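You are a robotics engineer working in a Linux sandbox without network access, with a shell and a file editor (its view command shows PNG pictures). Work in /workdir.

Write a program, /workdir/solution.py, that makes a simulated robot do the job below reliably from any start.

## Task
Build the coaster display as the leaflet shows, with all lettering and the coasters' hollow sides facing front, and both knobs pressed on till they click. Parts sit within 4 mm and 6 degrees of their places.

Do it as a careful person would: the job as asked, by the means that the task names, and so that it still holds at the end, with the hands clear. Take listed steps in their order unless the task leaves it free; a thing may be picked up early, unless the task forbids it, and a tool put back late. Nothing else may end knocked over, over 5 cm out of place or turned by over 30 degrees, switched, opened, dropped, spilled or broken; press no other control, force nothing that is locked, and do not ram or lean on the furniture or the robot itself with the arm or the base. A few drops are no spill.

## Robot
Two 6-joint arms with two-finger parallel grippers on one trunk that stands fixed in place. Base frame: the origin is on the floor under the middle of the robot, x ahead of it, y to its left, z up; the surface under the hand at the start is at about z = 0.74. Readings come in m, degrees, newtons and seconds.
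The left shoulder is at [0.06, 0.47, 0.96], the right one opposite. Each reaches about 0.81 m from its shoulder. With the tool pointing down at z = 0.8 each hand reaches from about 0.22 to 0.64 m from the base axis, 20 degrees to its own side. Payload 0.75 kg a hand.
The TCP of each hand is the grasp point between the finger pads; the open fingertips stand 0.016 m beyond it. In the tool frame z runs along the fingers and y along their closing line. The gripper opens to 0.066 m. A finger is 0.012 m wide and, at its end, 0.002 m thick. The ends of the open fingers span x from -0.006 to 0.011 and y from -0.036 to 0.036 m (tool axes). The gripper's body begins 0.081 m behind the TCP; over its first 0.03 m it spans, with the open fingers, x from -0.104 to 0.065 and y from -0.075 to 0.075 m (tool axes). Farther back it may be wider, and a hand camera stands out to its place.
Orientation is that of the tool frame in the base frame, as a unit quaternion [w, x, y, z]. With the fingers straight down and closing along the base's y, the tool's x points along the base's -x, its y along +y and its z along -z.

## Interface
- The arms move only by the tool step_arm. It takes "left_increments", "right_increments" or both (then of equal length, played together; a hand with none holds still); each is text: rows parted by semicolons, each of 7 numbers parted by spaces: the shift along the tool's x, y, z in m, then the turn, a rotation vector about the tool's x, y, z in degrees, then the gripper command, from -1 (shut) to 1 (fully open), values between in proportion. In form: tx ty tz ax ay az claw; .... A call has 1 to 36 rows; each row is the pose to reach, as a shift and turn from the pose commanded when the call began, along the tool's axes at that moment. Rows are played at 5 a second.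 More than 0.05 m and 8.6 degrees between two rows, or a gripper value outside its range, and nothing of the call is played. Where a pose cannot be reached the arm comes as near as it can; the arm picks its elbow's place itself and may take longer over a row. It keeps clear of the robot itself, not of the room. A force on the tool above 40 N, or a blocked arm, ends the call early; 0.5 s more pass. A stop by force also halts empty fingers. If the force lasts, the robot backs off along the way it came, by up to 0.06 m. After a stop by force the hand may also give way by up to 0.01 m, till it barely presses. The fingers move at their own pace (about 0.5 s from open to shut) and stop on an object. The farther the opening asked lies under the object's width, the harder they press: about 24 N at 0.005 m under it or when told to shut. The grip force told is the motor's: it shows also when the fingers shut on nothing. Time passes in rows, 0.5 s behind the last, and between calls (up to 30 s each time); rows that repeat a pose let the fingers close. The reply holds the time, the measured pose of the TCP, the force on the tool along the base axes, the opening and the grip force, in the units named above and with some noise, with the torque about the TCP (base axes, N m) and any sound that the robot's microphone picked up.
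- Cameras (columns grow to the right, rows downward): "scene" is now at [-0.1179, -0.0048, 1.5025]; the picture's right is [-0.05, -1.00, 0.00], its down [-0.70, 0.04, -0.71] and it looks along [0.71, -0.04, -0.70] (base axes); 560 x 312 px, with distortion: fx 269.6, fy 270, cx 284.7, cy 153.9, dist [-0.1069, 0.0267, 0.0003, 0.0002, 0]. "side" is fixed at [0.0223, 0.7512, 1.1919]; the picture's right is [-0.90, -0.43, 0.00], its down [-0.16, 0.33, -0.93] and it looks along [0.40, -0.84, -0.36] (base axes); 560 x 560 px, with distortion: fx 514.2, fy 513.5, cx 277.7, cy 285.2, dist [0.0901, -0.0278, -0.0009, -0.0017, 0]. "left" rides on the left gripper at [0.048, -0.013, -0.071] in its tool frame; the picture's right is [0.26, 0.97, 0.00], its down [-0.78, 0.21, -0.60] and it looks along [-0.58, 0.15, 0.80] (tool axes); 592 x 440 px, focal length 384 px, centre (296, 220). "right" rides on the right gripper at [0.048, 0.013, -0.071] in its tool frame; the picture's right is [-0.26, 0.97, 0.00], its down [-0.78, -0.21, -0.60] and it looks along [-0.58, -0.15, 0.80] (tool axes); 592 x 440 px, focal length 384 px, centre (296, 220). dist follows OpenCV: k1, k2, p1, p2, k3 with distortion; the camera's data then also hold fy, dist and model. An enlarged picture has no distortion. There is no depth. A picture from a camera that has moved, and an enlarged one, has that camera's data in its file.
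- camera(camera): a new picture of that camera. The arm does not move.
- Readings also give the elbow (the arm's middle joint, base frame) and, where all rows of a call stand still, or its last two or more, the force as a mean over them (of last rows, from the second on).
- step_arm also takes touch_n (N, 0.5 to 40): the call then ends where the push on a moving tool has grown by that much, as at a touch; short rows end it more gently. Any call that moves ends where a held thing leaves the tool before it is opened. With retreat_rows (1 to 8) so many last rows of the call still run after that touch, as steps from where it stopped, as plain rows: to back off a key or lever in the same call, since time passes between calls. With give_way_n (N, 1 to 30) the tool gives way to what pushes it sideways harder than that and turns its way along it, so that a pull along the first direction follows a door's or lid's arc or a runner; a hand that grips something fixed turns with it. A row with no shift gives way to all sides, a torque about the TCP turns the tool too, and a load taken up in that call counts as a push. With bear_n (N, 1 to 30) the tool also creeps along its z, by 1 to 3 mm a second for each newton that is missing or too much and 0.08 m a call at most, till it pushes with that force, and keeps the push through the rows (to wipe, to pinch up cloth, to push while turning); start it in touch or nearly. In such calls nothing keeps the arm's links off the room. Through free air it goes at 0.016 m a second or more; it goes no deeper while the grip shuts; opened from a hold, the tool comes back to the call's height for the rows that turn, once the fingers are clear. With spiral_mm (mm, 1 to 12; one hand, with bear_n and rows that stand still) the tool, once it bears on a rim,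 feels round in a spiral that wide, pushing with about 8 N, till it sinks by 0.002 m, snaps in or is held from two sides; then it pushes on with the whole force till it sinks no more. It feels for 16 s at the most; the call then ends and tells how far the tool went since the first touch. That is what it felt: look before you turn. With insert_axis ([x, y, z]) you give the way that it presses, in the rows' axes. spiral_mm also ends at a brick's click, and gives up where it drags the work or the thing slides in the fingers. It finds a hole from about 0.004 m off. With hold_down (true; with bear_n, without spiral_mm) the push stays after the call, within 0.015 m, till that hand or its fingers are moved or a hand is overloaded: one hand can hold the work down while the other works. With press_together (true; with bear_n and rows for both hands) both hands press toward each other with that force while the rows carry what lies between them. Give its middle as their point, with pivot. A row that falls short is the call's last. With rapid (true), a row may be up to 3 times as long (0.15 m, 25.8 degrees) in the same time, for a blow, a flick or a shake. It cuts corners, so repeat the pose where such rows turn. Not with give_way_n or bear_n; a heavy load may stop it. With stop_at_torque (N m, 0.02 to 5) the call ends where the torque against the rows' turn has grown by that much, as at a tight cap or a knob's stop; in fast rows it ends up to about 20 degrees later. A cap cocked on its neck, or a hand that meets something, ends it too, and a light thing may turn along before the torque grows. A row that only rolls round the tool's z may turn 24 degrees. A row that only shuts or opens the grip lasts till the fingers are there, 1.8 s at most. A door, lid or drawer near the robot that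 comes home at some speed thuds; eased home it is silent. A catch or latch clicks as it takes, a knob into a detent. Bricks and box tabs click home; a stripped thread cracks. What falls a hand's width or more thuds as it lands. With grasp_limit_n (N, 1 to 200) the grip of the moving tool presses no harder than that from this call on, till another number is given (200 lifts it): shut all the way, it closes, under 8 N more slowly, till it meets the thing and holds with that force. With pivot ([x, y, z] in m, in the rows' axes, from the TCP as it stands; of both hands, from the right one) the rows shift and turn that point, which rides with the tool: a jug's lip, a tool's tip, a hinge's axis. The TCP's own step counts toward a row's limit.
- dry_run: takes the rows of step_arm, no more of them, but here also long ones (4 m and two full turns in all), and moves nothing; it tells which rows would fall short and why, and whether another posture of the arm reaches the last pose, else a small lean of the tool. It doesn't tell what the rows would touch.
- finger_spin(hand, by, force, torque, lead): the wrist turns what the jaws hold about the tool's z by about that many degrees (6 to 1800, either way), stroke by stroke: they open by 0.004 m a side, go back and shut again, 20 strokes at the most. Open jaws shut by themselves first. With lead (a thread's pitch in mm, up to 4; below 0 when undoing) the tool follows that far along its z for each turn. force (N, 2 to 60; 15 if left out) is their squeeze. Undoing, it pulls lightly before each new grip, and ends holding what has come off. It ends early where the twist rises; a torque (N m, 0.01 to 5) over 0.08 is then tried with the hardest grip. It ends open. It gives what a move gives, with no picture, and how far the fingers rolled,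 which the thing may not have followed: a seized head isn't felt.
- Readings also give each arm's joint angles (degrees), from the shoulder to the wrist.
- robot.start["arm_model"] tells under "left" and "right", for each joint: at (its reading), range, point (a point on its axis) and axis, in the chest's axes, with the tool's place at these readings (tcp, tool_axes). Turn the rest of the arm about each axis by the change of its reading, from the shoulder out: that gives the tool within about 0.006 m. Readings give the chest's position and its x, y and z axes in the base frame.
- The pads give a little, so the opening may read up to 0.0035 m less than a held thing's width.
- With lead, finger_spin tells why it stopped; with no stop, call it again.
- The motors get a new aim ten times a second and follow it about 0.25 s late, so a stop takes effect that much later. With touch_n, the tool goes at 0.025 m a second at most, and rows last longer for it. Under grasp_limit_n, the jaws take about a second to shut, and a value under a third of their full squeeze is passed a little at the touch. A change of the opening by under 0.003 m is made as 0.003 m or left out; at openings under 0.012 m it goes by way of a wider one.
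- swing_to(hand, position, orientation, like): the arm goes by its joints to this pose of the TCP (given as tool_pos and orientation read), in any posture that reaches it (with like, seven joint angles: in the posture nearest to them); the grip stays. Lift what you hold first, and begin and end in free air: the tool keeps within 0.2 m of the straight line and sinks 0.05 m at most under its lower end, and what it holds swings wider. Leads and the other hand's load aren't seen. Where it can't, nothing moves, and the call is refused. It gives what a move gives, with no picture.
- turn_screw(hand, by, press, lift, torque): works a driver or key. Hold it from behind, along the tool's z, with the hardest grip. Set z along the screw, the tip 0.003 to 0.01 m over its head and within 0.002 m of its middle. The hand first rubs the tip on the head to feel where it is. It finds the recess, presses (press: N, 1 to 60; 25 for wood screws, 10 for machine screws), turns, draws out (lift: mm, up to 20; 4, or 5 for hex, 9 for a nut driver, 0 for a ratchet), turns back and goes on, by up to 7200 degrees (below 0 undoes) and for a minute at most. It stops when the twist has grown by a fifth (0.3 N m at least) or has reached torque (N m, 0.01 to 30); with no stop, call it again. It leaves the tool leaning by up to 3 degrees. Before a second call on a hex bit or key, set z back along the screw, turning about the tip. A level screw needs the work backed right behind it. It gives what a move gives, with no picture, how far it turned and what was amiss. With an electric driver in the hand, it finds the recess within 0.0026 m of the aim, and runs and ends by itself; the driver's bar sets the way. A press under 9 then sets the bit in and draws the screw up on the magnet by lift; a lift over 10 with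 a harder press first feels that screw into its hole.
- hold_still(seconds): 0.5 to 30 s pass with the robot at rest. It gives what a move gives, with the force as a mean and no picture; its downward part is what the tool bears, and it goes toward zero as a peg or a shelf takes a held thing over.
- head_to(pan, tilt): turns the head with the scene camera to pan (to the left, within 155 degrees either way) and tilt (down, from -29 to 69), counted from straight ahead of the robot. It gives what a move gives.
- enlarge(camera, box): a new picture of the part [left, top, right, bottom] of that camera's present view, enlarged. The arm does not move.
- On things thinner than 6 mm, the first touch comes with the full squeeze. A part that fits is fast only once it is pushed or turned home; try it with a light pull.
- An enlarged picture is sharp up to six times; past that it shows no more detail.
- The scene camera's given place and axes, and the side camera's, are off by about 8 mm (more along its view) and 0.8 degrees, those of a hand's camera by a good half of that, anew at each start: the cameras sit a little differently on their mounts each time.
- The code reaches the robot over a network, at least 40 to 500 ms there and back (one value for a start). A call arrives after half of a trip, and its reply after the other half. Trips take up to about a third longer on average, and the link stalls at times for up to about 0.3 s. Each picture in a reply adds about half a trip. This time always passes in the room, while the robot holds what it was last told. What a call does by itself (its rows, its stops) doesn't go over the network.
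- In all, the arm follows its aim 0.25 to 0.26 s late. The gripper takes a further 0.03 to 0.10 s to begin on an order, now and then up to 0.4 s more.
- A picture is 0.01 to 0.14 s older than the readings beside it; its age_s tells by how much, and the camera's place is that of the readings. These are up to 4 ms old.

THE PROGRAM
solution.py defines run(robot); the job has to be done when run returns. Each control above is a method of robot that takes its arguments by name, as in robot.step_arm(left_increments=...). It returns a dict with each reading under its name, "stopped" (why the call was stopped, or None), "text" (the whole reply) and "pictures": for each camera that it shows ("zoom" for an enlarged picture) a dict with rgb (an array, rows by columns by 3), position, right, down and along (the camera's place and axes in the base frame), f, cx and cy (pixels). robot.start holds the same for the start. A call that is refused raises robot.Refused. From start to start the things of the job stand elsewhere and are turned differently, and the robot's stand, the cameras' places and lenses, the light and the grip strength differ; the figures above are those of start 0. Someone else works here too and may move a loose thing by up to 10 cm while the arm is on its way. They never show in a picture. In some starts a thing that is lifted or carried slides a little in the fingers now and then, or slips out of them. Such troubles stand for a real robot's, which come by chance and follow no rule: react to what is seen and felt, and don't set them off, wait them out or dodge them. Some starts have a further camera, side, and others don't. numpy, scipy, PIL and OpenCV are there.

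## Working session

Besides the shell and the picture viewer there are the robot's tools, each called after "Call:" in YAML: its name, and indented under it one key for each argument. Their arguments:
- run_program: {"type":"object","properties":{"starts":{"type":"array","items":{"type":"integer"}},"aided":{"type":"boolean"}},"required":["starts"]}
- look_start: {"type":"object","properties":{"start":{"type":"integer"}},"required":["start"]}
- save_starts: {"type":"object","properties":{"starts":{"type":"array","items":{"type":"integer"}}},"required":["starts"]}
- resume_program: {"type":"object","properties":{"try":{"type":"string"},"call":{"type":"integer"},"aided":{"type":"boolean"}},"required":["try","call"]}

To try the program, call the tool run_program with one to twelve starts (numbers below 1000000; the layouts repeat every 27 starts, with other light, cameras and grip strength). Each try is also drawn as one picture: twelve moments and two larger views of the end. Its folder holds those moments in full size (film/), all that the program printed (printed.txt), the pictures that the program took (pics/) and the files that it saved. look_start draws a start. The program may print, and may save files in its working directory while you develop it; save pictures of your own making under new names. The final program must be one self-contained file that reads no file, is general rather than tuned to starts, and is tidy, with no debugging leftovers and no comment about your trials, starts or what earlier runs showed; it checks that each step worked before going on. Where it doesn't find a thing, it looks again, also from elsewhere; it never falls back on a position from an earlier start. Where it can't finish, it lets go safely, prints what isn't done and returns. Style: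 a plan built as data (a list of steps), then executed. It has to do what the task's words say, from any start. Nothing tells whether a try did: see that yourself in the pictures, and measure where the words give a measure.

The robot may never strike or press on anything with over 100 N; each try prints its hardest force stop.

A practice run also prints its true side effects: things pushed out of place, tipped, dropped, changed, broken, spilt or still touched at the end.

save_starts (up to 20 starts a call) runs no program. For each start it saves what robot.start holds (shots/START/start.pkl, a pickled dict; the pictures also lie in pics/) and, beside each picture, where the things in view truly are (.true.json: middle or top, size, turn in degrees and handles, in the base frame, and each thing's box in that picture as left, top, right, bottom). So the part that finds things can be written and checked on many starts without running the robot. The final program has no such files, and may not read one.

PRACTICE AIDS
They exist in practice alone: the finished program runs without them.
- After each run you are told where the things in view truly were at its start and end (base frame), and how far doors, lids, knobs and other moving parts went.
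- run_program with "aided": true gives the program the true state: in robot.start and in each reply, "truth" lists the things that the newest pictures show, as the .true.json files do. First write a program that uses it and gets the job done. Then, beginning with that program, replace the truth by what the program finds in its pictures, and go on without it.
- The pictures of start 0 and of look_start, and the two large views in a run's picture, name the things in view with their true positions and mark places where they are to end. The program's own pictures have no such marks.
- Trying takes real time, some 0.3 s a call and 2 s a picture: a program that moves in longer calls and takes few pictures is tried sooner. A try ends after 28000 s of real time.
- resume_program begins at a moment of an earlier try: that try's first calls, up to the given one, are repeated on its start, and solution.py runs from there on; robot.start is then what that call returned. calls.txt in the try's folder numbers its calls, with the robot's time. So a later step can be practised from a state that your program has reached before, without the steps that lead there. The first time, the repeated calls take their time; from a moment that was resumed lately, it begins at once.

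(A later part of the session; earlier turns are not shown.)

```bash
cd /workdir; cat src/40_arm.py src/50_bench.py
```

```text
# ---------------------------------------------------------------------------
# The arms
# ---------------------------------------------------------------------------

ELBOW_OFFSET, LINK, HAND_LENGTH = 0.0595, 0.3, 0.2
JOINT_STEPS = np.array([[0, 0, 0], [0, 0, 0], [ELBOW_OFFSET, 0, LINK],
                        [0, 0, LINK], [0, 0, 0], [0, 0, HAND_LENGTH]])
JOINT_AXES = np.array([Z, Y, Y, Z, Y, Z])
JOINT_LOW = np.array([-100, -80, 24, -165, 12, -168]) * DEG
JOINT_HIGH = np.array([120, 66, 160, 165, 120, 168]) * DEG
JOINT_STIFFNESS = np.array([67, 250, 230, 63, 160, 31])                # N m per radian
FULL_OPENING = 0.066
LEVEL_JOINTS = np.array([1, 0, 0, 0, 0, 1], bool)
HOME = np.array([0, -31, 112, 0, 99, 0]) * DEG

FINGER = np.vstack([block((-4.5, 9.5), (-1, 3), (17, 17.5)), block((-22, 23), (3, 25), (-36, -35)),
                    block((-29, 29), (4, 28), (-58, -48)), block((-20, 20), (5, 28), (-75, -74))])
FINGERS = [Shape([(None, FINGER * [1, side, 1])]) for side in (1, -1)]
PALM = Shape([(None, block((-22, 32), (-78, 78), (-101, -76))),
              (None, block((-41, 20), (-31, 31), (-215, -98))),
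              (None, block((-112, -39), (-24, 24), (-140, -94))),
              (None, block((30, 68), (-28, 28), (-98, -83)))])
FOREARM = Shape([(None, block((-36, 36), (-36, 36), (-330, 0)))])
# Balls (x, y, z, radius) that fill a finger and the rest of the hand.
FINGER_BALLS = np.array([
    (x + side * (width - radius), y, z, radius) for side in (-1, 0, 1)
    for x, width, y, z, radius in [
        (2.5, 6, 1, 15, 1), (2.5, 7.5, 2.3, 10, 1.8), (2, 9.5, 3.7, 4, 2.8), (2, 12, 5.7, -4, 4.2),
        (1, 15, 8, -14, 6), (1, 19, 11, -26, 8), (0, 24, 14, -40, 10), (0, 28, 15, -54, 11),
        (0, 20, 16, -68, 11)]]) * MM
PALM_BALLS = np.array(
    [(x, y, -87, 14) for x in (-8, 18) for y in span(66, 16.5)]
    + [(-14, 0, -116, 34), (-88, 0, -117, 30), (-55, 0, -125, 22), (53, 8, -82, 16),
       (53, -8, -82, 16), (0, 0, -160, 34), (0, 0, -200, 34)]) * MM


def joint_frames(q):
    """Frames of the six joints seen from the shoulder; the last one is the tool's."""
    steps = pose(JOINT_STEPS, JOINT_AXES * q[..., None])
    for joint in range(1, 6):
        steps[..., joint, :, :] = steps[..., joint - 1, :, :] @ steps[..., joint, :, :]
    return steps


def forward(q):
    return joint_frames(q)[..., 5, :, :]


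def inverse(T):
    """Joint angles for tool poses seen from the shoulder; the elbow's is 0 if out of reach."""
    x, y, z = np.moveaxis(T[..., :3, 3] - HAND_LENGTH * T[..., :3, 2], -1, 0)
    upper, crook = np.hypot(ELBOW_OFFSET, LINK), np.arctan2(ELBOW_OFFSET, LINK)
    cosine = (x * x + y * y + z * z - upper ** 2 - LINK ** 2) / (2 * upper * LINK)
    bend = np.arccos(np.clip(cosine, -1, 1))
    yaw = np.arctan2(y, x)
    lift = (np.arctan2(np.hypot(x, y), z) - crook
            - np.arctan2(LINK * np.sin(bend), upper + LINK * np.cos(bend)))
    forearm = pose(turn=yaw[..., None] * Z) @ pose(turn=(lift + bend + crook)[..., None] * Y)
    W = inv(forearm) @ T
    return np.stack([yaw, lift, np.where(cosine > 1, 0, bend + crook),
                     np.arctan2(W[..., 1, 2], W[..., 0, 2]), np.arccos(np.clip(W[..., 2, 2], -1, 1)),
                     np.arctan2(W[..., 2, 1], -W[..., 2, 0])], -1)


def jacobian(q):
    frames = joint_frames(q)
    axes = np.einsum("jab,jb->ja", frames[:, :3, :3], JOINT_AXES)
    return np.hstack([np.cross(axes, frames[5, :3, 3] - frames[:, :3, 3]), axes]).T


def joint_room(q):
    """The angle by which the nearest joint is short of the end of its useful range."""
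    return np.minimum(q - JOINT_LOW, JOINT_HIGH - q).min(-1)


def shoulder_load(q):
    """The arm's weight on the shoulder's lifting joint: about 1 when it is stretched out."""
    outward = joint_frames(q * [0, 1, 1, 1, 1, 1])[..., 0, 3]
    return (outward @ [0, 0, 1, 0, 1, 0.4])[..., None]


def sag(q):
    """By how much the joints hang behind their aims, friction apart."""
    return ([0, 0, 0.55, 0, 0, 0] + shoulder_load(q) * [0, 1.27, 0, 0, 0, 0]) * DEG


def sticking(q):
    """By how much more an aim must lead before its joint moves."""
    return ([0.3, 0.27, 0.25, 0.13, 0.2, 0.3] + shoulder_load(q) * [0, 0.47, 0, 0, 0, 0]) * DEG


class Arm:
    """One arm: its readings, its calibration and what it holds."""

    def __init__(self, side, start):
        sign = SIDES[side]
        self.side = side
        self.signs = np.array([-sign, 1, 1, -sign, 1, -sign])
        self.shoulder = pose([0.06, 0.47 * sign, 0.96])
        self.held = self.hold = self.in_hand = self.origin = self.target = self.white = None
        self.read(start)
        self.stated_mount = (at(yaw=-14.87 * sign) @ pose([0.0497, 0, -0.071], -36.66 * DEG * Y)
                             @ at(yaw=90))
        self.set_errors(np.zeros(18))
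        self.aim = self.q.copy()
        self.stuck, self.lead = np.zeros(6), -sag(self.q)
        self.gap = FULL_OPENING

    def read(self, reply):
        """Takes the readings; the tool's place refines the rounded joint angles."""
        q = np.delete(reply[self.side + "_joint angles"], 2) * DEG * self.signs
        miss = reply[self.side + "_tool_pos"] - (self.shoulder @ forward(q))[:3, 3]
        J = jacobian(q)[:3]
        self.q = q + J.T @ np.linalg.solve(J @ J.T + 0.01 * np.eye(3), miss)
        self.opening = reply[self.side + "_opening"]
        self.force = np.array(reply[self.side + "_wrist_force"])

    def read_picture(self, picture):
        """Takes the joint angles from the stated place of the hand camera, which is fresher."""
        q = inverse(inv(self.shoulder) @ stated_pose(picture) @ inv(self.stated_mount))
        if abs(q - self.q).max() < 3 * DEG:
            self.q = q

    def set_errors(self, errors):
        """The joints' zero errors, then the shoulder's and the camera's misplacements."""
        self.errors, self.zero = errors, errors[:6]
        self.T = self.shoulder @ untwist(errors[6:12])
        self.mount = self.stated_mount @ untwist(errors[12:])

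    def tool(self, q=None):
        return self.T @ forward((self.q if q is None else q) + self.zero)

    def solve(self, T):
        return inverse(inv(self.T) @ T) - self.zero

    def square_held(self):
        """The pads centre and square a held part, so it can be off its hold only along them."""
        self.in_hand = untwist(twist(self.in_hand @ self.hold) * [1, 0, 1, 0, 1, 0]) @ inv(self.hold)

    def calibrate(self, views):
        """Fits the arm's errors to views of its camera, whose poses have been measured."""
        floor = np.diag(np.repeat([0.3 * MM, 0.06 * DEG], 3) ** 2)
        angles, cameras = np.array([view.q for view in views]), np.array([view.T for view in views])
        scales = inv(np.linalg.cholesky([view.covariance + floor for view in views]))
        spread = np.r_[np.full(6, 2 * DEG), np.repeat([12 * MM, DEG, 5 * MM, 0.5 * DEG], 3)]

        def misses(errors):
            self.set_errors(errors * spread)
            off = twist(inv(cameras) @ self.tool(angles) @ self.mount)
            return np.r_[np.einsum("nab,nb->na", scales, off).ravel(), errors]

        best = least_squares(misses, self.errors / spread, loss="soft_l1", f_scale=2, ftol=1e-4)
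        self.set_errors(best.x * spread)

    def bodies(self):
        """The hand and forearm as bodies that hide things and stand in the way."""
        frames = self.T @ joint_frames(self.q + self.zero)
        fingers = [Body(shape, frames[5] @ pose(Y * side * self.opening / 2))
                   for shape, side in zip(FINGERS, (1, -1))]
        return fingers + [Body(PALM, frames[5]), Body(FOREARM, frames[3])]

    def balls(self, q, opening):
        """Centres and radii of balls that fill the hand and forearm, for rows of joint angles."""
        frames = self.T @ joint_frames(q + self.zero)
        finger = FINGER_BALLS + [0, opening / 2, 0, 0]
        hand = np.vstack([finger, finger * [1, -1, 1, 1], PALM_BALLS])
        forearm = np.outer(np.linspace(-0.3, -0.04, 7), Z)
        centres = np.hstack([carry(frames[:, 5], hand[:, :3]), carry(frames[:, 3], forearm)])
        return centres, np.r_[hand[:, 3], np.full(7, 38 * MM)]

    def yielding(self, force):
        """How far the aim must lead the joints for the tool to push with this force."""
        return jacobian(self.q)[:3].T @ (force @ self.T[:3, :3]) / JOINT_STIFFNESS

    def rows(self, aims):
        """The text of step_arm's rows for these joint aims, which become the last ones given."""
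        steps = twist(inv(forward(self.aim)) @ forward(aims)) / np.repeat([1, DEG], 3)
        for aim, band in zip(aims, sticking(aims)):
            self.stuck = np.clip(self.stuck + (aim - self.aim) / band, -1, 1)
            self.aim = aim.copy()
        claw = np.clip(2 * self.gap / FULL_OPENING - 1, -1, 1)
        return "; ".join(" ".join(f"{value:.6f}" for value in (*step, claw)) for step in steps)


def paced(paths, pace):
    """Cuts paths of joint angles, played together, into rows no longer than pace."""
    corners = np.arange(len(paths[0]))
    fine = np.linspace(0, corners[-1], 24 * corners[-1] + 1)

    def along(path, places):
        return np.column_stack([np.interp(places, corners, joint) for joint in np.transpose(path)])

    cost = 1e-9
    for path in paths:
        q = along(path, fine)
        steps = twist(inv(forward(q[:-1])) @ forward(q[1:]))
        turn = np.maximum(norm(steps[:, 3:]), abs(np.diff(q, axis=0)).max(1))
        cost = np.maximum(cost, np.maximum(norm(steps[:, :3]) / pace, turn / min(7 * DEG, 4 * pace)))
    total = np.r_[0, np.cumsum(cost)]
    places = np.interp(np.linspace(0, total[-1], int(total[-1]) + 2)[1:], total, fine)
    return [along(path, places) for path in paths]


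class Machine:
    """The link to the robot, and the arms' elementary moves."""

    def __init__(self, robot):
        self.robot = robot
        self.arms = [Arm(side, robot.start) for side in SIDES]
        self.clicked = False

    def call(self, control, **arguments):
        try:
            reply = getattr(self.robot, control)(**arguments)
        except self.robot.Refused as refusal:
            raise Failed(f"{control} was refused: {refusal}") from refusal
        if "left_tool_pos" in reply:
            for arm in self.arms:
                arm.read(reply)
        sounds = reply["text"].lower().partition("heard:")[2].split("\n")[0]
        self.clicked |= "snap" in sounds or "click" in sounds
        return reply

    def swing(self, arm, q):
        """Goes to joint angles by swing_to, after which the arm's aim is known exactly."""
        T = arm.shoulder @ forward(q)
        quaternion = np.roll(Rotation.from_matrix(T[:3, :3]).as_quat(), 1)
        self.call("swing_to", hand=arm.side, position=T[:3, 3].tolist(),
                  orientation=quaternion.tolist(), like=np.insert(q * arm.signs / DEG, 2, 0).tolist())
        arm.aim = q.copy()

    def play(self, ways, pace=0.04, rest=1):
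        """Leads each arm's aim through the joint angles given for it."""
        paths = paced([[arm.aim, *way] for arm, way in ways.items()], pace)
        paths = [np.vstack([path] + [path[-1]] * rest) for path in paths]
        for first in range(0, len(paths[0]), 36):
            self.send({arm: path[first:first + 36] for arm, path in zip(ways, paths)})

    def send(self, rows):
        reply = self.call("step_arm", **{arm.side + "_increments": arm.rows(aims) for arm, aims in rows.items()})
        if reply["stopped"]:
            for arm in rows:
                arm.aim = arm.q - sag(arm.q)
            raise Failed(f"the move was stopped: {reply['stopped']}")

    def grip(self, arms, gap):
        """Opens or shuts the fingers to a gap; 0 grips."""
        for arm in arms:
            arm.gap = gap
        self.play({arm: [arm.aim] for arm in arms}, rest=3)

    def steer(self, arm, way, pace):
        """Moves the joints along a way, with the aim leading by what friction and sag take."""
        way = np.array(way)
        if joint_room(way).min() < -6 * DEG or abs(np.diff([arm.q, *way], axis=0)).max() > 1:
            raise Failed(f"the {arm.side} arm cannot reach that far")
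        change = way[-1] - arm.q
        turning = (abs(change) > 0.08 * DEG) * (np.sign(change) - arm.stuck)
        self.play({arm: way + arm.aim - arm.q + turning * sticking(arm.q)}, pace)
        arm.lead = arm.aim - arm.q

    def glide(self, arm, T, pace=0.012):
        """Moves the tool straight to T."""
        count = 2 + int(norm((T - arm.tool())[:3, 3]) / 0.015)
        self.steer(arm, arm.solve(between(arm.tool(), T, np.arange(1, count + 1) / count)), pace)

    def lift(self, arm, height):
        """Raises the tool straight up, and makes sure that it has got there."""
        goal = shifted(arm.tool(), Z * height)
        for _ in range(3):
            self.glide(arm, goal, 0.005)
            if (goal - arm.tool())[2, 3] < 7 * MM:
                return
        raise Failed(f"the {arm.side} hand does not rise")

    def touch_down(self, arm):
        """Lowers the tool till it, or what it holds, rests on something."""
        goal = arm.tool()
        while goal[2, 3] > TABLE_TOP and arm.force[2] < 8 and (arm.tool() - goal)[2, 3] < 15 * MM:
            goal = shifted(goal, -Z * 5 * MM)
            self.play({arm: [arm.solve(goal) - sag(arm.q)]}, 0.005)

    def creep(self, arm, T, learning=0.2):
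        """Goes on a short way from a glide, precisely.

        The joints that bear weight keep their lead, which is learnt slowly, as they move in jerks.
        The others get a brief push and are then left at ease.
        """
        goal = arm.solve(T)
        end = goal + arm.lead * ~LEVEL_JOINTS
        wanted = abs(goal - arm.q) > 0.13 * sticking(goal) * [1, 1, 1, 1, 1, 4]
        pushed = end + 0.8 * sticking(goal) * np.sign(goal - arm.q) * wanted
        ramp = np.where(LEVEL_JOINTS, pushed, np.linspace(arm.aim, end, 4)[1:])
        self.send({arm: np.vstack([ramp, end])})
        arm.lead = arm.lead + learning * (goal - arm.q)

    def push(self, arm, T, forces, pace=0.006):
        """Aims at T and adds these forces, one after the other."""
        self.play({arm: [arm.solve(T) + arm.lead * ~LEVEL_JOINTS + arm.yielding(force)
                         for force in forces]}, pace)

    def relax(self, arms):
        """Takes the lead out of the aims, so that the hands push on nothing."""
        self.play({arm: [arm.q - sag(arm.q)] for arm in arms}, 0.005, rest=2)


# ---------------------------------------------------------------------------
# The model of the bench, and how it is kept up to date
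# ---------------------------------------------------------------------------

SEEN = 0.4
import os; PLAY = float(os.environ.get('PLAY', 2)); MARGIN = float(os.environ.get('MARGIN', .08))


class Bench:
    """All things on the table, and the cameras that watch them."""

    def __init__(self, machine):
        self.machine, self.arms = machine, machine.arms
        self.things = {}
        self.lens = self.head = self.white = self.table = None

    def __getitem__(self, name):
        return self.things[name]

    def add(self, name, kind, shape, T):
        self.things[name] = Body(shape, T, name, kind, self.things.get("board"))
        return self.things[name]

    def scene(self):
        """Everything that can hide something, with held parts where their hands are."""
        for arm in self.arms:
            if arm.held:
                arm.held.T = arm.tool() @ arm.in_hand
        return [*self.things.values(), *(body for arm in self.arms for body in arm.bodies())]

    # Pictures

    def turn_head(self, pan, tilt):
        self.machine.call("head_to", pan=pan, tilt=tilt)
        self.lens = self.machine.call("camera", camera="scene")["pictures"]["scene"]
        self.head = stated_pose(self.lens)

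    def zoom(self, points, margin=0.025):
        """An enlarged picture of the head camera that takes in these points."""
        lens = self.lens
        local = carry(inv(self.head), points)
        rays = local[:, :2] / local[:, 2:]
        squared = np.minimum((rays * rays).sum(1, keepdims=True), 1.5)
        k1, k2 = lens.get("dist", (0, 0))[:2]
        pixels = lens["f"] * rays * (1 + k1 * squared + k2 * squared ** 2) + [lens["cx"], lens["cy"]]
        size = np.array(lens["rgb"].shape[1::-1])
        extent = np.ptp(pixels, axis=0) + 2 * margin * lens["f"] / local[:, 2].mean()
        half = size * np.clip((extent / size).max(), 1 / 6, 1) / 2
        middle = np.clip((pixels.min(0) + pixels.max(0)) / 2, half, size - half)
        box = [int(round(value)) for value in (*(middle - half), *(middle + half))]
        picture = self.machine.call("enlarge", camera="scene", box=box)["pictures"]["zoom"]
        if self.white is None:
            self.white = white_of(picture["rgb"])
        return View(picture, self.head, self.white)

    def hand_view(self, arm):
        picture = self.machine.call("camera", camera=arm.side)["pictures"][arm.side]
        arm.read_picture(picture)
        if arm.white is None:
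            arm.white = white_of(picture["rgb"])
        return View(picture, arm.tool() @ arm.mount, arm.white)

    def overview(self):
        """Enlarged pictures that cover the board and the table beside it."""
        board = self["board"].T
        return [self.zoom(carry(board, block((x - 90, x + 90), (y - 160, y + 160), (0, 50)) * MM))
                for x in (-90, 100) for y in (-300, 0, 300)]

    # Finding things

    def search(self, views, body, centres, reach, turn):
        """Finds an upright body within reach (mm) and turn (degrees) of some places; gives its score."""
        hands = [other for other in self.scene() if not other.kind]
        start, results = body.T, []
        for centre, yaw in itertools.product(centres, span(turn, 10)):
            body.T = pose(np.r_[centre[:2], start[2, 3]], Z * (heading(start) + yaw * DEG))
            for steps in ((reach, 5, min(turn, 4), 2), ((8, 8), 1.5, min(turn, 3), 0.5)):
                motion, score = sweep(views, [body], hands, flat_motions(body.T[:3, 3], *steps))
                body.T = motion @ body.T
            results.append((score, body.T))
        score, body.T = max(results, key=lambda result: result[0])
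        return score

    def stand(self, body, view):
        """Sets a body on what is under it, and keeps it on a view's line of sight."""
        board, ray = self["board"], body.middle - view.T[:3, 3]
        if body.kind == "plinth":
            bases = [(board, PLINTH_HEIGHT)]
        else:
            bases = [(body.base, 0), (board, 0), (self.table, -BOARD_THICKNESS)]
        for body.base, height in bases:
            body.T = shifted(body.T, ray * (body.base.T[2, 3] + height * MM - body.T[2, 3]) / ray[2])
            if clearance((body.T[:3, 3] - Z * 3 * MM)[None, None], np.zeros(1), [body.base])[0] < 0:
                return

    def on_board(self, xs, ys):
        return carry(self["board"].T, grid(xs, ys, [0]) * MM)

    def survey(self):
        """Finds the board and all parts, and calibrates the head camera on them."""
        top = TABLE_TOP / MM + BOARD_THICKNESS
        self.things = {}
        board = self.add("board", "board", BOARD, at(450, 0, top))
        wide = [self.zoom(block((200, 720), (-560, 560), (top, top + 60)) * MM)]
        if self.search(wide, board, [board.middle], (140, 160), 14) < 0.2:
            return False
        fit(wide, [board], self.scene(), [Free([board], board.T, (20, 20, 0), (0, 0, 2)),
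                                          Free(wide, self.head, 8, 0.8)], 6)
        self.head, self.table = wide[0].T, Body(SURROUNDINGS, board.T)
        views = self.overview()
        self.name_racked_parts(views)
        wide = [self.zoom(board.points, 0.05)]
        for name, shape in (("riser", RISER), ("sign", SIGN)):
            self.search(wide, self.add(name, name, shape, board.T), [board.middle], (200, 130), 24)
        self.find_plinth(wide)
        self.find_knobs(wide)
        for reach in (10, 5):
            for name in ("riser", "sign", "knob 1", "knob 2"):
                self.stand(self[name], wide[0])
            self.adjust(views, [Free(views, self.head, 8, 0.8)], reach)
            self.head, self.table.T = views[0].T, board.T
        print('  survey', {n: round(float(agreement(views, b, self.scene())), 2) for n, b in self.things.items()})
        return (all(agreement(views, body, self.scene()) > SEEN for body in self.things.values()
                    if body.kind != "knob") and self.read_sign(views))

    def is_loose(self, body):
        """Whether a thing merely stands on something, where anyone may move it."""
        if body.kind == "knob":
            return body.base is not None and body.base.kind != "post"
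        return body.kind in ("plinth", "riser", "sign") and body.base in (self["board"], self.table)

    def follow(self, body, views=None, centres=None):
        """Looks for a loose thing around its place in the model; tells whether it has been moved."""
        before, riders = body.T, self.pile(body)[1:]
        views = views or [self.zoom(body.points, 0.12)]
        scene = self.scene()
        for twin in self.things.values():
            if twin.kind == body.kind == "knob" and twin is not body:
                views[0].blot("pink", twin.points)
        staying = sweep(views, [body], scene, flat_motions(body.middle, (4, 4), 1))[1]
        moved = self.search(views, body, [before[:3, 3]] if centres is None else centres,
                            (115, 115), 34 * (body.kind != "knob"))
        print('   follow', body.name, '%.2f %.2f' % (staying, moved), mmdeg(inv(before) @ body.T))
        shift = norm(body.points - carry(before, body.shape.points)).max()
        if moved < max(0.3, staying) or shift < 7 * MM:
            body.T = before
            return False
        if body.kind != "board":
            self.stand(body, views[0])
        fit(views, [body], scene, [self.play_of(body)])
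        for rider in riders:
            rider.T = body.T @ inv(before) @ rider.T
        return True

    def review(self):
        """Brings the whole model up to date, with the hands out of the way."""
        for body in self.things.values():
            if body.kind == "board" or self.is_loose(body):
                self.follow(body)
        views = self.overview()
        self.adjust(views, [], 8)
        return views

    def adjust(self, views, frees, reach):
        """Fits all resting things, and the given frees, to the views."""
        board, *parts = self.things.values()
        frees = [*frees, Free([board, *parts], board.T, (10, 10, 0), (0, 0, 1)), *map(self.play_of, parts)]
        return fit(views, self.things.values(), self.scene(), frees, reach)

    def look(self, arm, part, goal=None, reach=8):
        """Corrects the arm, the part that it handles and the bench, from two fresh pictures.

        Returns how well the part's outline then agrees with them.
        """
        view = self.hand_view(arm)
        if arm.held:
            arm.square_held()
        scene = self.scene()
        points = part.points if goal is None else np.vstack([part.points, carry(goal, part.shape.points)])
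        views = [view, self.zoom(points)]
        self.blot_dark(views)
        frees = [Free([arm, view] + [arm.held] * bool(arm.held), arm.tool(), 1, 0.2),
                 Free(self.pile(self["board"]), self["board"].T, (1.5, 1.5, 0), (0, 0, 0.2)),
                 Free(self.pile(self["plinth"]), self["plinth"].T, (1, 1, 0.1), (0.02, 0.02, 0.2)),
                 self.play_in_hand(arm, PLAY) if part is arm.held else self.play_of(part)]
        if part.kind == "knob":
            frees += [self.play_of(self[f"post {number}"]) for number in (1, 2)]
        fit(views, self.things.values(), scene, frees, reach)
        if part is arm.held:
            self.find_in_hand(arm, views, scene)
        return agreement(views, part, scene)

    def blot_dark(self, views):
        """Keeps the plinth's slots and the hands from being taken for the black tile."""
        dark = [carry(self["plinth"].T, mark) for mark in PLINTH.marks]
        dark += [carry(body.T, solid) for arm in self.arms for body in arm.bodies()[:3]
                 for solid in body.shape.solids]
        for view, points in itertools.product(views, dark):
            if view.shows(points).any():
                view.blot("black", points)

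    def find_in_hand(self, arm, views, scene):
        """Tries whether the held part has slid or turned between the pads."""
        part, tool = arm.held, arm.tool()
        good, count = matches(views, part, scene)
        options = [(good + MARGIN * count + 12, part.T)]
        if good < 0.88 * count:
            turns = span(24, 3) * DEG * (part.kind not in ("coaster", "knob"))
            slides = untwist(grid(span(18, 3) * MM, [0], span(18, 3) * MM, [0], set(turns), [0]))
            swept = sweep(views, [part], scene, tool @ slides @ inv(tool), 3)[0]
            for part.T in np.array([swept, at(z=-14), at(z=-7), at(z=7)]) @ part.T:
                fit(views, [part], scene, [self.play_in_hand(arm, 2)], 10)
                found, among = matches(views, part, scene)
                options.append((found * min(1, count / among), part.T))
        part.T = max(options, key=lambda option: option[0])[1]
        if part.T is not options[0][1]: print('slide', part.name, count, np.array([o[0] for o in options]), mmdeg(inv(options[0][1]) @ part.T))
        arm.in_hand = inv(tool) @ part.T

    def play_in_hand(self, arm, size):
        """How far a held part may be from where the model has it: most of all along the pads."""
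        part, tool = arm.held, arm.tool()
        frame = shifted(part.T, tool[:3, 3] - part.T[:3, 3])
        closing = abs(tool[:3, 1] @ frame[:3, :3])
        turn = (1 + 1.5 * size * closing) * (1 - KINDS[part.kind].axis) * (0.3 if part.kind == "knob" else 1)
        return Free([part], frame, size + (0.4 - size) * closing, turn)

    def pile(self, body):
        """A body and all that rests on it."""
        return [body] + [upper for other in self.things.values() if other.base is body
                         for upper in self.pile(other)]

    def overhang(self):
        """By how much the plinth's farther feet stand beyond the edge of the board."""
        return (inv(self["board"].T) @ self["plinth"].T)[0, 3] + (FEET - BOARD_DEPTH / 2) * MM

    def play_of(self, body):
        """How far a resting body may be from where the model has it."""
        if body.kind == "plinth":
            nearer_feet = body.T @ at(-FEET * np.sign(body.T[0, 0]), 0, -PLINTH_HEIGHT)
            tilt = 4 if self.overhang() > -12 * MM else 0.02
            return Free([body], nearer_feet, (5, 5, 0.2), (0.02, tilt, 2))
        shift, turn = {
            "coaster": ((1, 2, 0.3), (0, 1, 0.5)), "tile": ((1, 1, 0.3), (0.2, 2, 1)),
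            "post": ((0.7, 0.7, 0.3), (1, 1, 0)), "knob": ((5, 5, 0), 0),
        }.get(body.kind, ((5, 5, 0), (0, 0, 2)))
        return Free([body], body.T, shift, turn)

    def name_racked_parts(self, views):
        """Tells by their paint which coaster and which tile stands in which slot."""
        board = self["board"].T
        for kind, shape_of, paints, slots in (("coaster", coaster_shape, COLOURS, COASTER_RACK),
                                              ("tile", tile_shape, ("black", "white"), TILE_RACK)):
            parts = [self.add(f"{paint} {kind}", kind, shape_of(paint), board @ slot)
                     for paint, slot in zip(paints, slots)]
            scores = np.zeros((len(slots), len(slots)))
            for place, stand_in in enumerate(parts):
                for line in outlines(views, [stand_in], self.scene()):
                    pixels = (line.pixels(stand_in.T) - 6 * line.normals)[None]
                    scores[:, place] += [read_at(line.view.likeness(p), pixels).sum() for p in paints]
            order = max(itertools.permutations(range(len(slots))),
                        key=lambda order: scores[range(len(slots)), order].sum())
            for part, place in zip(parts, order):
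                part.T = board @ slots[place]
        for number, slot in enumerate(POST_STAND, 1):
            self.add(f"post {number}", "post", POST, board @ slot)

    def read_sign(self, views):
        """Turns the sign's model round if its near face has no lettering; false if that is hidden."""
        sign = self["sign"]
        face = carry(sign.T, grid([-10], span(110, 1), np.arange(12, 29)) * MM)
        levels = []
        for view in views:
            seen = face[view.shows(face) & ~hidden(view.T[:3, 3], face, self.scene())]
            if len(seen):
                levels.extend(read_at(view.image.min(2), view.project(seen)[0][None])[0])
        if len(levels) < 500:
            return False
        dark, light = np.percentile(levels, (15, 90))
        print('  sign', dark, light, len(levels))
        if light < 2.3 * dark + 0.03:
            sign.T = sign.T @ at(yaw=180)
        return True

    def find_plinth(self, views):
        board, results = self["board"], []
        plinth = self.add("plinth", "plinth", PLINTH, board.T)
        for yaw in (0, 180):
            plinth.T = board.T @ at(z=PLINTH_HEIGHT, yaw=yaw)
            score = self.search(views, plinth, self.on_board([60], [0]), (160, 110), 24)
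            results.append((score, plinth.T))
        plinth.T = max(results, key=lambda result: result[0])[1]

    def find_knobs(self, views):
        board = self["board"]
        for number in (1, 2):
            knob = self.add(f"knob {number}", "knob", KNOB, board.T)
            self.search(views, knob, self.on_board([0], [330]), (150, 200), 0)
            for view in views:
                view.blot("pink", knob.points)
        first, second = self["knob 1"], self["knob 2"]
        first.T, second.T = sorted((first.T, second.T), key=lambda T: T[1, 3])
```

```bash
cd /workdir; cat src/60_paths.py src/70_choice.py
```

```text
# ---------------------------------------------------------------------------
# Clear paths
# ---------------------------------------------------------------------------

ROBOT_PLATE = Shape([(None, block((-300, 205), (-650, 650), (700, 840)))])
SURROUNDINGS = Shape([(None, block((-220, 600), (-800, 800), (-60, -BOARD_THICKNESS))),
                      (None, block((245, 450), (-330, 330), (-BOARD_THICKNESS, 280)))])


def skin(shape, spacing=0.008):
    """Points all over the edges of a shape."""
    counts = (norm(shape.b - shape.a) / spacing).astype(int) + 2
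    points = np.vstack([np.linspace(a, b, n) for a, b, n in zip(shape.a, shape.b, counts)])
    return points[np.unique((points / spacing * 1.5).round(), axis=0, return_index=True)[1]]


class Space:
    """Where one arm, and what it holds, may be."""

    def __init__(self, bench, arm, ignore=(), opening=None, alone=False):
        self.arm = arm
        self.opening = arm.opening if opening is None else opening
        self.load = np.zeros((0, 3))
        if arm.held and not alone:
            self.load, ignore = carry(arm.in_hand, skin(arm.held.shape)), (arm.held, *ignore)
        bench.scene()
        self.obstacles = [body for body in bench.things.values() if body not in ignore]
        self.obstacles += [Body(ROBOT_PLATE, np.eye(4)), bench.table]
        if not alone:
            self.obstacles += [body for other in bench.arms if other is not arm for body in other.bodies()]

    def gaps(self, q):
        """The least gap to anything, for each row of joint angles."""
        centres, radii = self.arm.balls(q, self.opening)
        centres = np.hstack([centres, carry(self.arm.tool(q), self.load)])
        return clearance(centres, np.r_[radii, np.zeros(len(self.load))], self.obstacles)

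    def route(self, goal, margin=0.03):
        """Joint angles that lead from where the arm is to the goal, clear of everything."""
        start = self.arm.q
        ends = self.arm.tool(np.array([start, goal]))[:, :3, 3]
        end_gaps = self.gaps(np.array([start, goal]))

        def clear(a, b):
            q = paced([[a, b]], 0.012)[0]
            away = norm(self.arm.tool(q)[:, None, :3, 3] - ends)
            wanted = np.minimum(margin, (end_gaps - 0.3 * abs(end_gaps) - 1 * MM + 0.2 * away).min(1))
            return all((self.gaps(q[part]) >= wanted[part]).all()
                       for part in (slice(3, None, 6), slice(None)) if len(q[part]))

        def escapes(q):
            """Ways out of an end, straight up or back, each as a list that starts at the end."""
            tool = self.arm.tool(q)
            outs = self.arm.solve(np.array([shifted(tool @ at(z=-back), Z * up * MM) for back, up in (
                (0, 40), (0, 90), (0, 150), (50, 0), (50, 70), (100, 0))]))
            return [[q]] + [[q, out] for out in outs
                            if joint_room(out) > 0 and abs(out - q).max() < 1 and clear(q, out)]

        def length(way):
            return norm(np.diff(way, axis=0)).sum()

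        if clear(start, goal):
            return [goal]
        trees = [escapes(start), escapes(goal)]
        for first, last in sorted(itertools.product(*trees), key=lambda two: length(two[0] + two[1][::-1])):
            if clear(first[-1], last[-1]):
                return first[1:] + last[::-1]
        random = np.random.default_rng(0)
        for turn in range(1200):
            sample = random.uniform(JOINT_LOW, JOINT_HIGH)
            sample += random.uniform(0, 0.8) * (random.choice([start, goal, HOME]) - sample)
            branch = min(trees[turn % 2], key=lambda way: norm(way[-1] - sample))
            node = branch[-1] + (sample - branch[-1]) * min(1, 0.6 / norm(sample - branch[-1]))
            if clear(branch[-1], node):
                trees[turn % 2].append(branch + [node])
                other = min(trees[1 - turn % 2], key=lambda way: norm(way[-1] - node))
                if clear(node, other[-1]):
                    way = (branch + [node] + other[::-1])[::-1 if turn % 2 else 1]
                    for index in range(len(way) - 2, 0, -1):
                        if clear(way[index - 1], way[index + 1]):
                            del way[index]
                    return way[1:]
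        print('goal', goal.tolist(), end_gaps)
        raise Failed(f"the {self.arm.side} arm has no clear way")


def travel(bench, arm, goal):
    """Takes an arm to these joint angles by a clear way."""
    arm.set_errors(arm.errors)
    pace = 0.03 if arm.held else 0.045
    way = paced([[arm.q, *Space(bench, arm).route(goal)]], 0.8 * pace)[0]
    rising = (np.diff([arm.q, *way], axis=0) < 0) * [0, 1, 0, 0, 0, 0]
    bench.machine.play({arm: way - sag(way) - rising * sticking(way)}, pace)


def viewpoints(bench, arm, point, count):
    """Joint angles, unlike one another, from which the hand camera sees about that point."""
    random = np.random.default_rng(1)
    target = point + random.uniform(-1, 1, (3000, 3)) * [0.05, 0.08, 0]
    eye = random.uniform([0.26, -0.05, 0.96], [0.58, 0.36, 1.12], (3000, 3)) * [1, SIDES[arm.side], 1]
    along = unit(target - eye)
    right = unit(np.cross(random.normal(size=(3000, 3)), along))
    cameras = pose(eye)
    cameras[:, :3, :3] = np.stack([right, np.cross(along, right), along], -1)
    q = arm.solve(cameras @ pose(turn=-X * 12 * DEG) @ inv(arm.mount))
    q = q[(joint_room(q) > 5 * DEG) & (arm.tool(q)[:, 2, 2] < -0.25)]
    q = q[Space(bench, arm).gaps(q) > 0.039]
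    weights = np.array([3, 2, 2, 1, 1.5, 0.7])
    chosen = [q[norm((q - arm.q) * weights).argmin()]]
    while len(chosen) < count:
        chosen.append(q[norm((q[:, None] - chosen) * weights).min(1).argmax()])
    tour = [chosen.pop(0)]
    while chosen:
        tour.append(chosen.pop(norm(np.array(chosen) - tour[-1]).argmin()))
    return tour


def sight_bench(bench, arm):
    """Views of the bench from many postures of an arm, which is calibrated roughly on the way."""
    things, shots = list(bench.things.values()), []
    for q in viewpoints(bench, arm, bench["plinth"].middle + Y * SIDES[arm.side] * 0.05, 12):
        travel(bench, arm, q)
        view = bench.hand_view(arm)
        reach = 9 if len(shots) < 3 else 3
        turns = grid(span(reach, 0.5), span(reach, 0.5), span(reach * 0.7, 2)) * DEG
        motion, _ = sweep([view], things, bench.scene(), view.T @ pose(turn=turns) @ inv(view.T), 3)
        view.T = inv(motion) @ view.T
        for pixels in (14, 6):
            covariance = fit([view], things, bench.scene(), [Free([view], view.T, 15, 3)], pixels)
        if agreement([view], bench["plinth"], bench.scene()) > 0.45:
            view.covariance, view.q = covariance, arm.q
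            shots.append(view)
            arm.calibrate(shots)
    travel(bench, arm, HOME)
    if len(shots) < 6:
        raise Failed(f"the {arm.side} hand camera did not see the bench well enough")
    return shots


def calibrate(bench):
    """Finds the errors of the arms and of the head camera, in one fit to many pictures."""
    shots = {arm: sight_bench(bench, arm) for arm in bench.arms}
    views, overview = [view for some in shots.values() for view in some], bench.overview()
    for reach in (5, 4):
        frees = [Free([view], view.T, 5, 1) for view in views] + [Free(overview, overview[0].T, 5, 0.5)]
        bench.adjust(views + overview, frees, reach)
    bench.head = overview[0].T
    for arm in bench.arms:
        arm.calibrate(shots[arm])


# ---------------------------------------------------------------------------
# Choosing hands, grasps and resting places
# ---------------------------------------------------------------------------

BACK_OFF = at(z=-45)
HOVER = 18 * MM


def strain(arm, tools):
    """How awkward these tool poses are for an arm; infinite where it cannot take them."""
    q = arm.solve(tools)
    room = joint_room(q)
    stretch = np.maximum(0, 1 - (q[..., 2] - JOINT_LOW[2]) / (35 * DEG))
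    camera_level = 1 + (tools @ arm.mount)[..., 2, 2]
    cost = (3 * stretch ** 2 + 2 * np.maximum(0, 1 - room / (15 * DEG)) ** 2
            + 0.6 * (1 + tools[..., 2, 2]) + 0.6 * camera_level ** 2)
    return np.where(room > 0, cost, np.inf)


def visit_costs(bench, arm, kind, tools, ignore):
    """The cost of taking or leaving a part with the tool at each of these poses."""
    stages = np.array([tools, tools @ BACK_OFF, shifted(tools, Z * (kind.sink * MM + HOVER))])
    cost, q = strain(arm, stages).max(0), arm.solve(stages)
    cost[abs(q - q[0]).max((0, -1)) > 50 * DEG] = np.inf
    fine = np.isfinite(cost)
    if fine.any():
        around = Space(bench, arm, ignore, kind.gap, alone=True)
        gap = np.min([around.gaps(stage[fine]) for stage in q], axis=0)
        tightness = 3 * np.maximum(0, 1 - gap / (12 * MM)) ** 2 + 3 * np.maximum(0, 2 - gap / MM)
        cost[fine] += np.where(gap > -2 * MM, tightness, np.inf)
    return cost


@dataclass
class Place:
    """A pose on a base, and how deep (m) a part goes in to get there."""
    base: Body
    seat: np.ndarray
    sink: float = 0.0

    @property
    def T(self):
        return self.base.T @ self.seat


@dataclass
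class Carry:
    """A way to bring a part to a place: the arm, and its hold on the part at the start."""
    cost: float = np.inf
    arm: Arm = None
    hold: np.ndarray = None
    place: Place = None


def cheapest(ways):
    return min(ways, key=lambda way: way.cost, default=Carry())


def best_carry(bench, part, start, place, ignore=()):
    kind, ways = KINDS[part.kind], []
    for arm in bench.arms:
        take = visit_costs(bench, arm, kind, start @ kind.holds, [part])
        if np.isfinite(take).any():
            leave = visit_costs(bench, arm, kind, place.T @ kind.holds, [part, *ignore])
            higher = (kind.grasps[:, 2, 3] - kind.grasps[0, 2, 3]) / MM
            total = take + leave.min(1, keepdims=True) + kind.shallow * higher[:, None]
            ways.append(Carry(total.min(), arm, kind.holds.reshape(-1, 4, 4)[total.argmin()], place))
    return cheapest(ways)


def is_free(bench, part, place):
    """Whether a part would stand in a place with room between it and all other things."""
    margin = 3 * MM if place.sink else 15 * MM
    points = carry(place.T, skin(part.shape))
    points[:, 2] = np.maximum(points[:, 2], points[:, 2].min() + place.sink + margin + 10 * MM)
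    others = [body for body in bench.things.values() if body is not part]
    return clearance(points[None], np.zeros(len(points)), others)[0] > margin


def best_stopover(bench, part, spots, place, ignore=()):
    """The carry to that one of the free spots from which the part gets on best to its place."""
    ways = [best_carry(bench, part, part.T, spot) for spot in spots if is_free(bench, part, spot)]
    for way in ways:
        if np.isfinite(way.cost):
            way.cost += best_carry(bench, part, way.place.T, place, ignore).cost
    return cheapest(ways)


def best_handle(bench, arm, goal, handles):
    """A handle of the plinth on an arm's own side, and a hold on it that serves up to the goal."""
    plinth, options = bench["plinth"], []
    stages = between(plinth.T, goal, np.linspace(0, 1, 4))
    outward = plinth.T[:3, 1] * np.sign(plinth.T[1, 1]) * SIDES[arm.side]
    for rank, handle in enumerate(handles):
        holds = handle.holds.reshape(-1, 4, 4)
        holds = holds[clearance(carry(plinth.T @ holds, PALM_BALLS[:, :3]), PALM_BALLS[:, 3], [plinth]) > 4 * MM]
        cost = np.max([visit_costs(bench, arm, handle, T @ holds, [plinth]) for T in stages], axis=0)
        q = arm.solve(stages[:, None] @ holds)
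        cost[abs(np.diff(q, axis=0)).max((0, 2)) > 25 * DEG] = np.inf
        centres, radii = arm.balls(q[0], handle.gap)
        cost[((centres - plinth.middle) @ outward - radii).min(1) < 8 * MM] = np.inf
        cost += 1.5 * (rank + abs(holds[:, 1, 1]))
        options.append((cost.min(), handle, holds[cost.argmin()]))
    print(arm.side, [float(round(c, 1)) for c, _, h in options])
    cost, handle, hold = min(options, key=lambda option: option[0])
    if not np.isfinite(cost):
        raise Failed(f"the {arm.side} hand cannot reach the plinth")
    return handle, hold
```

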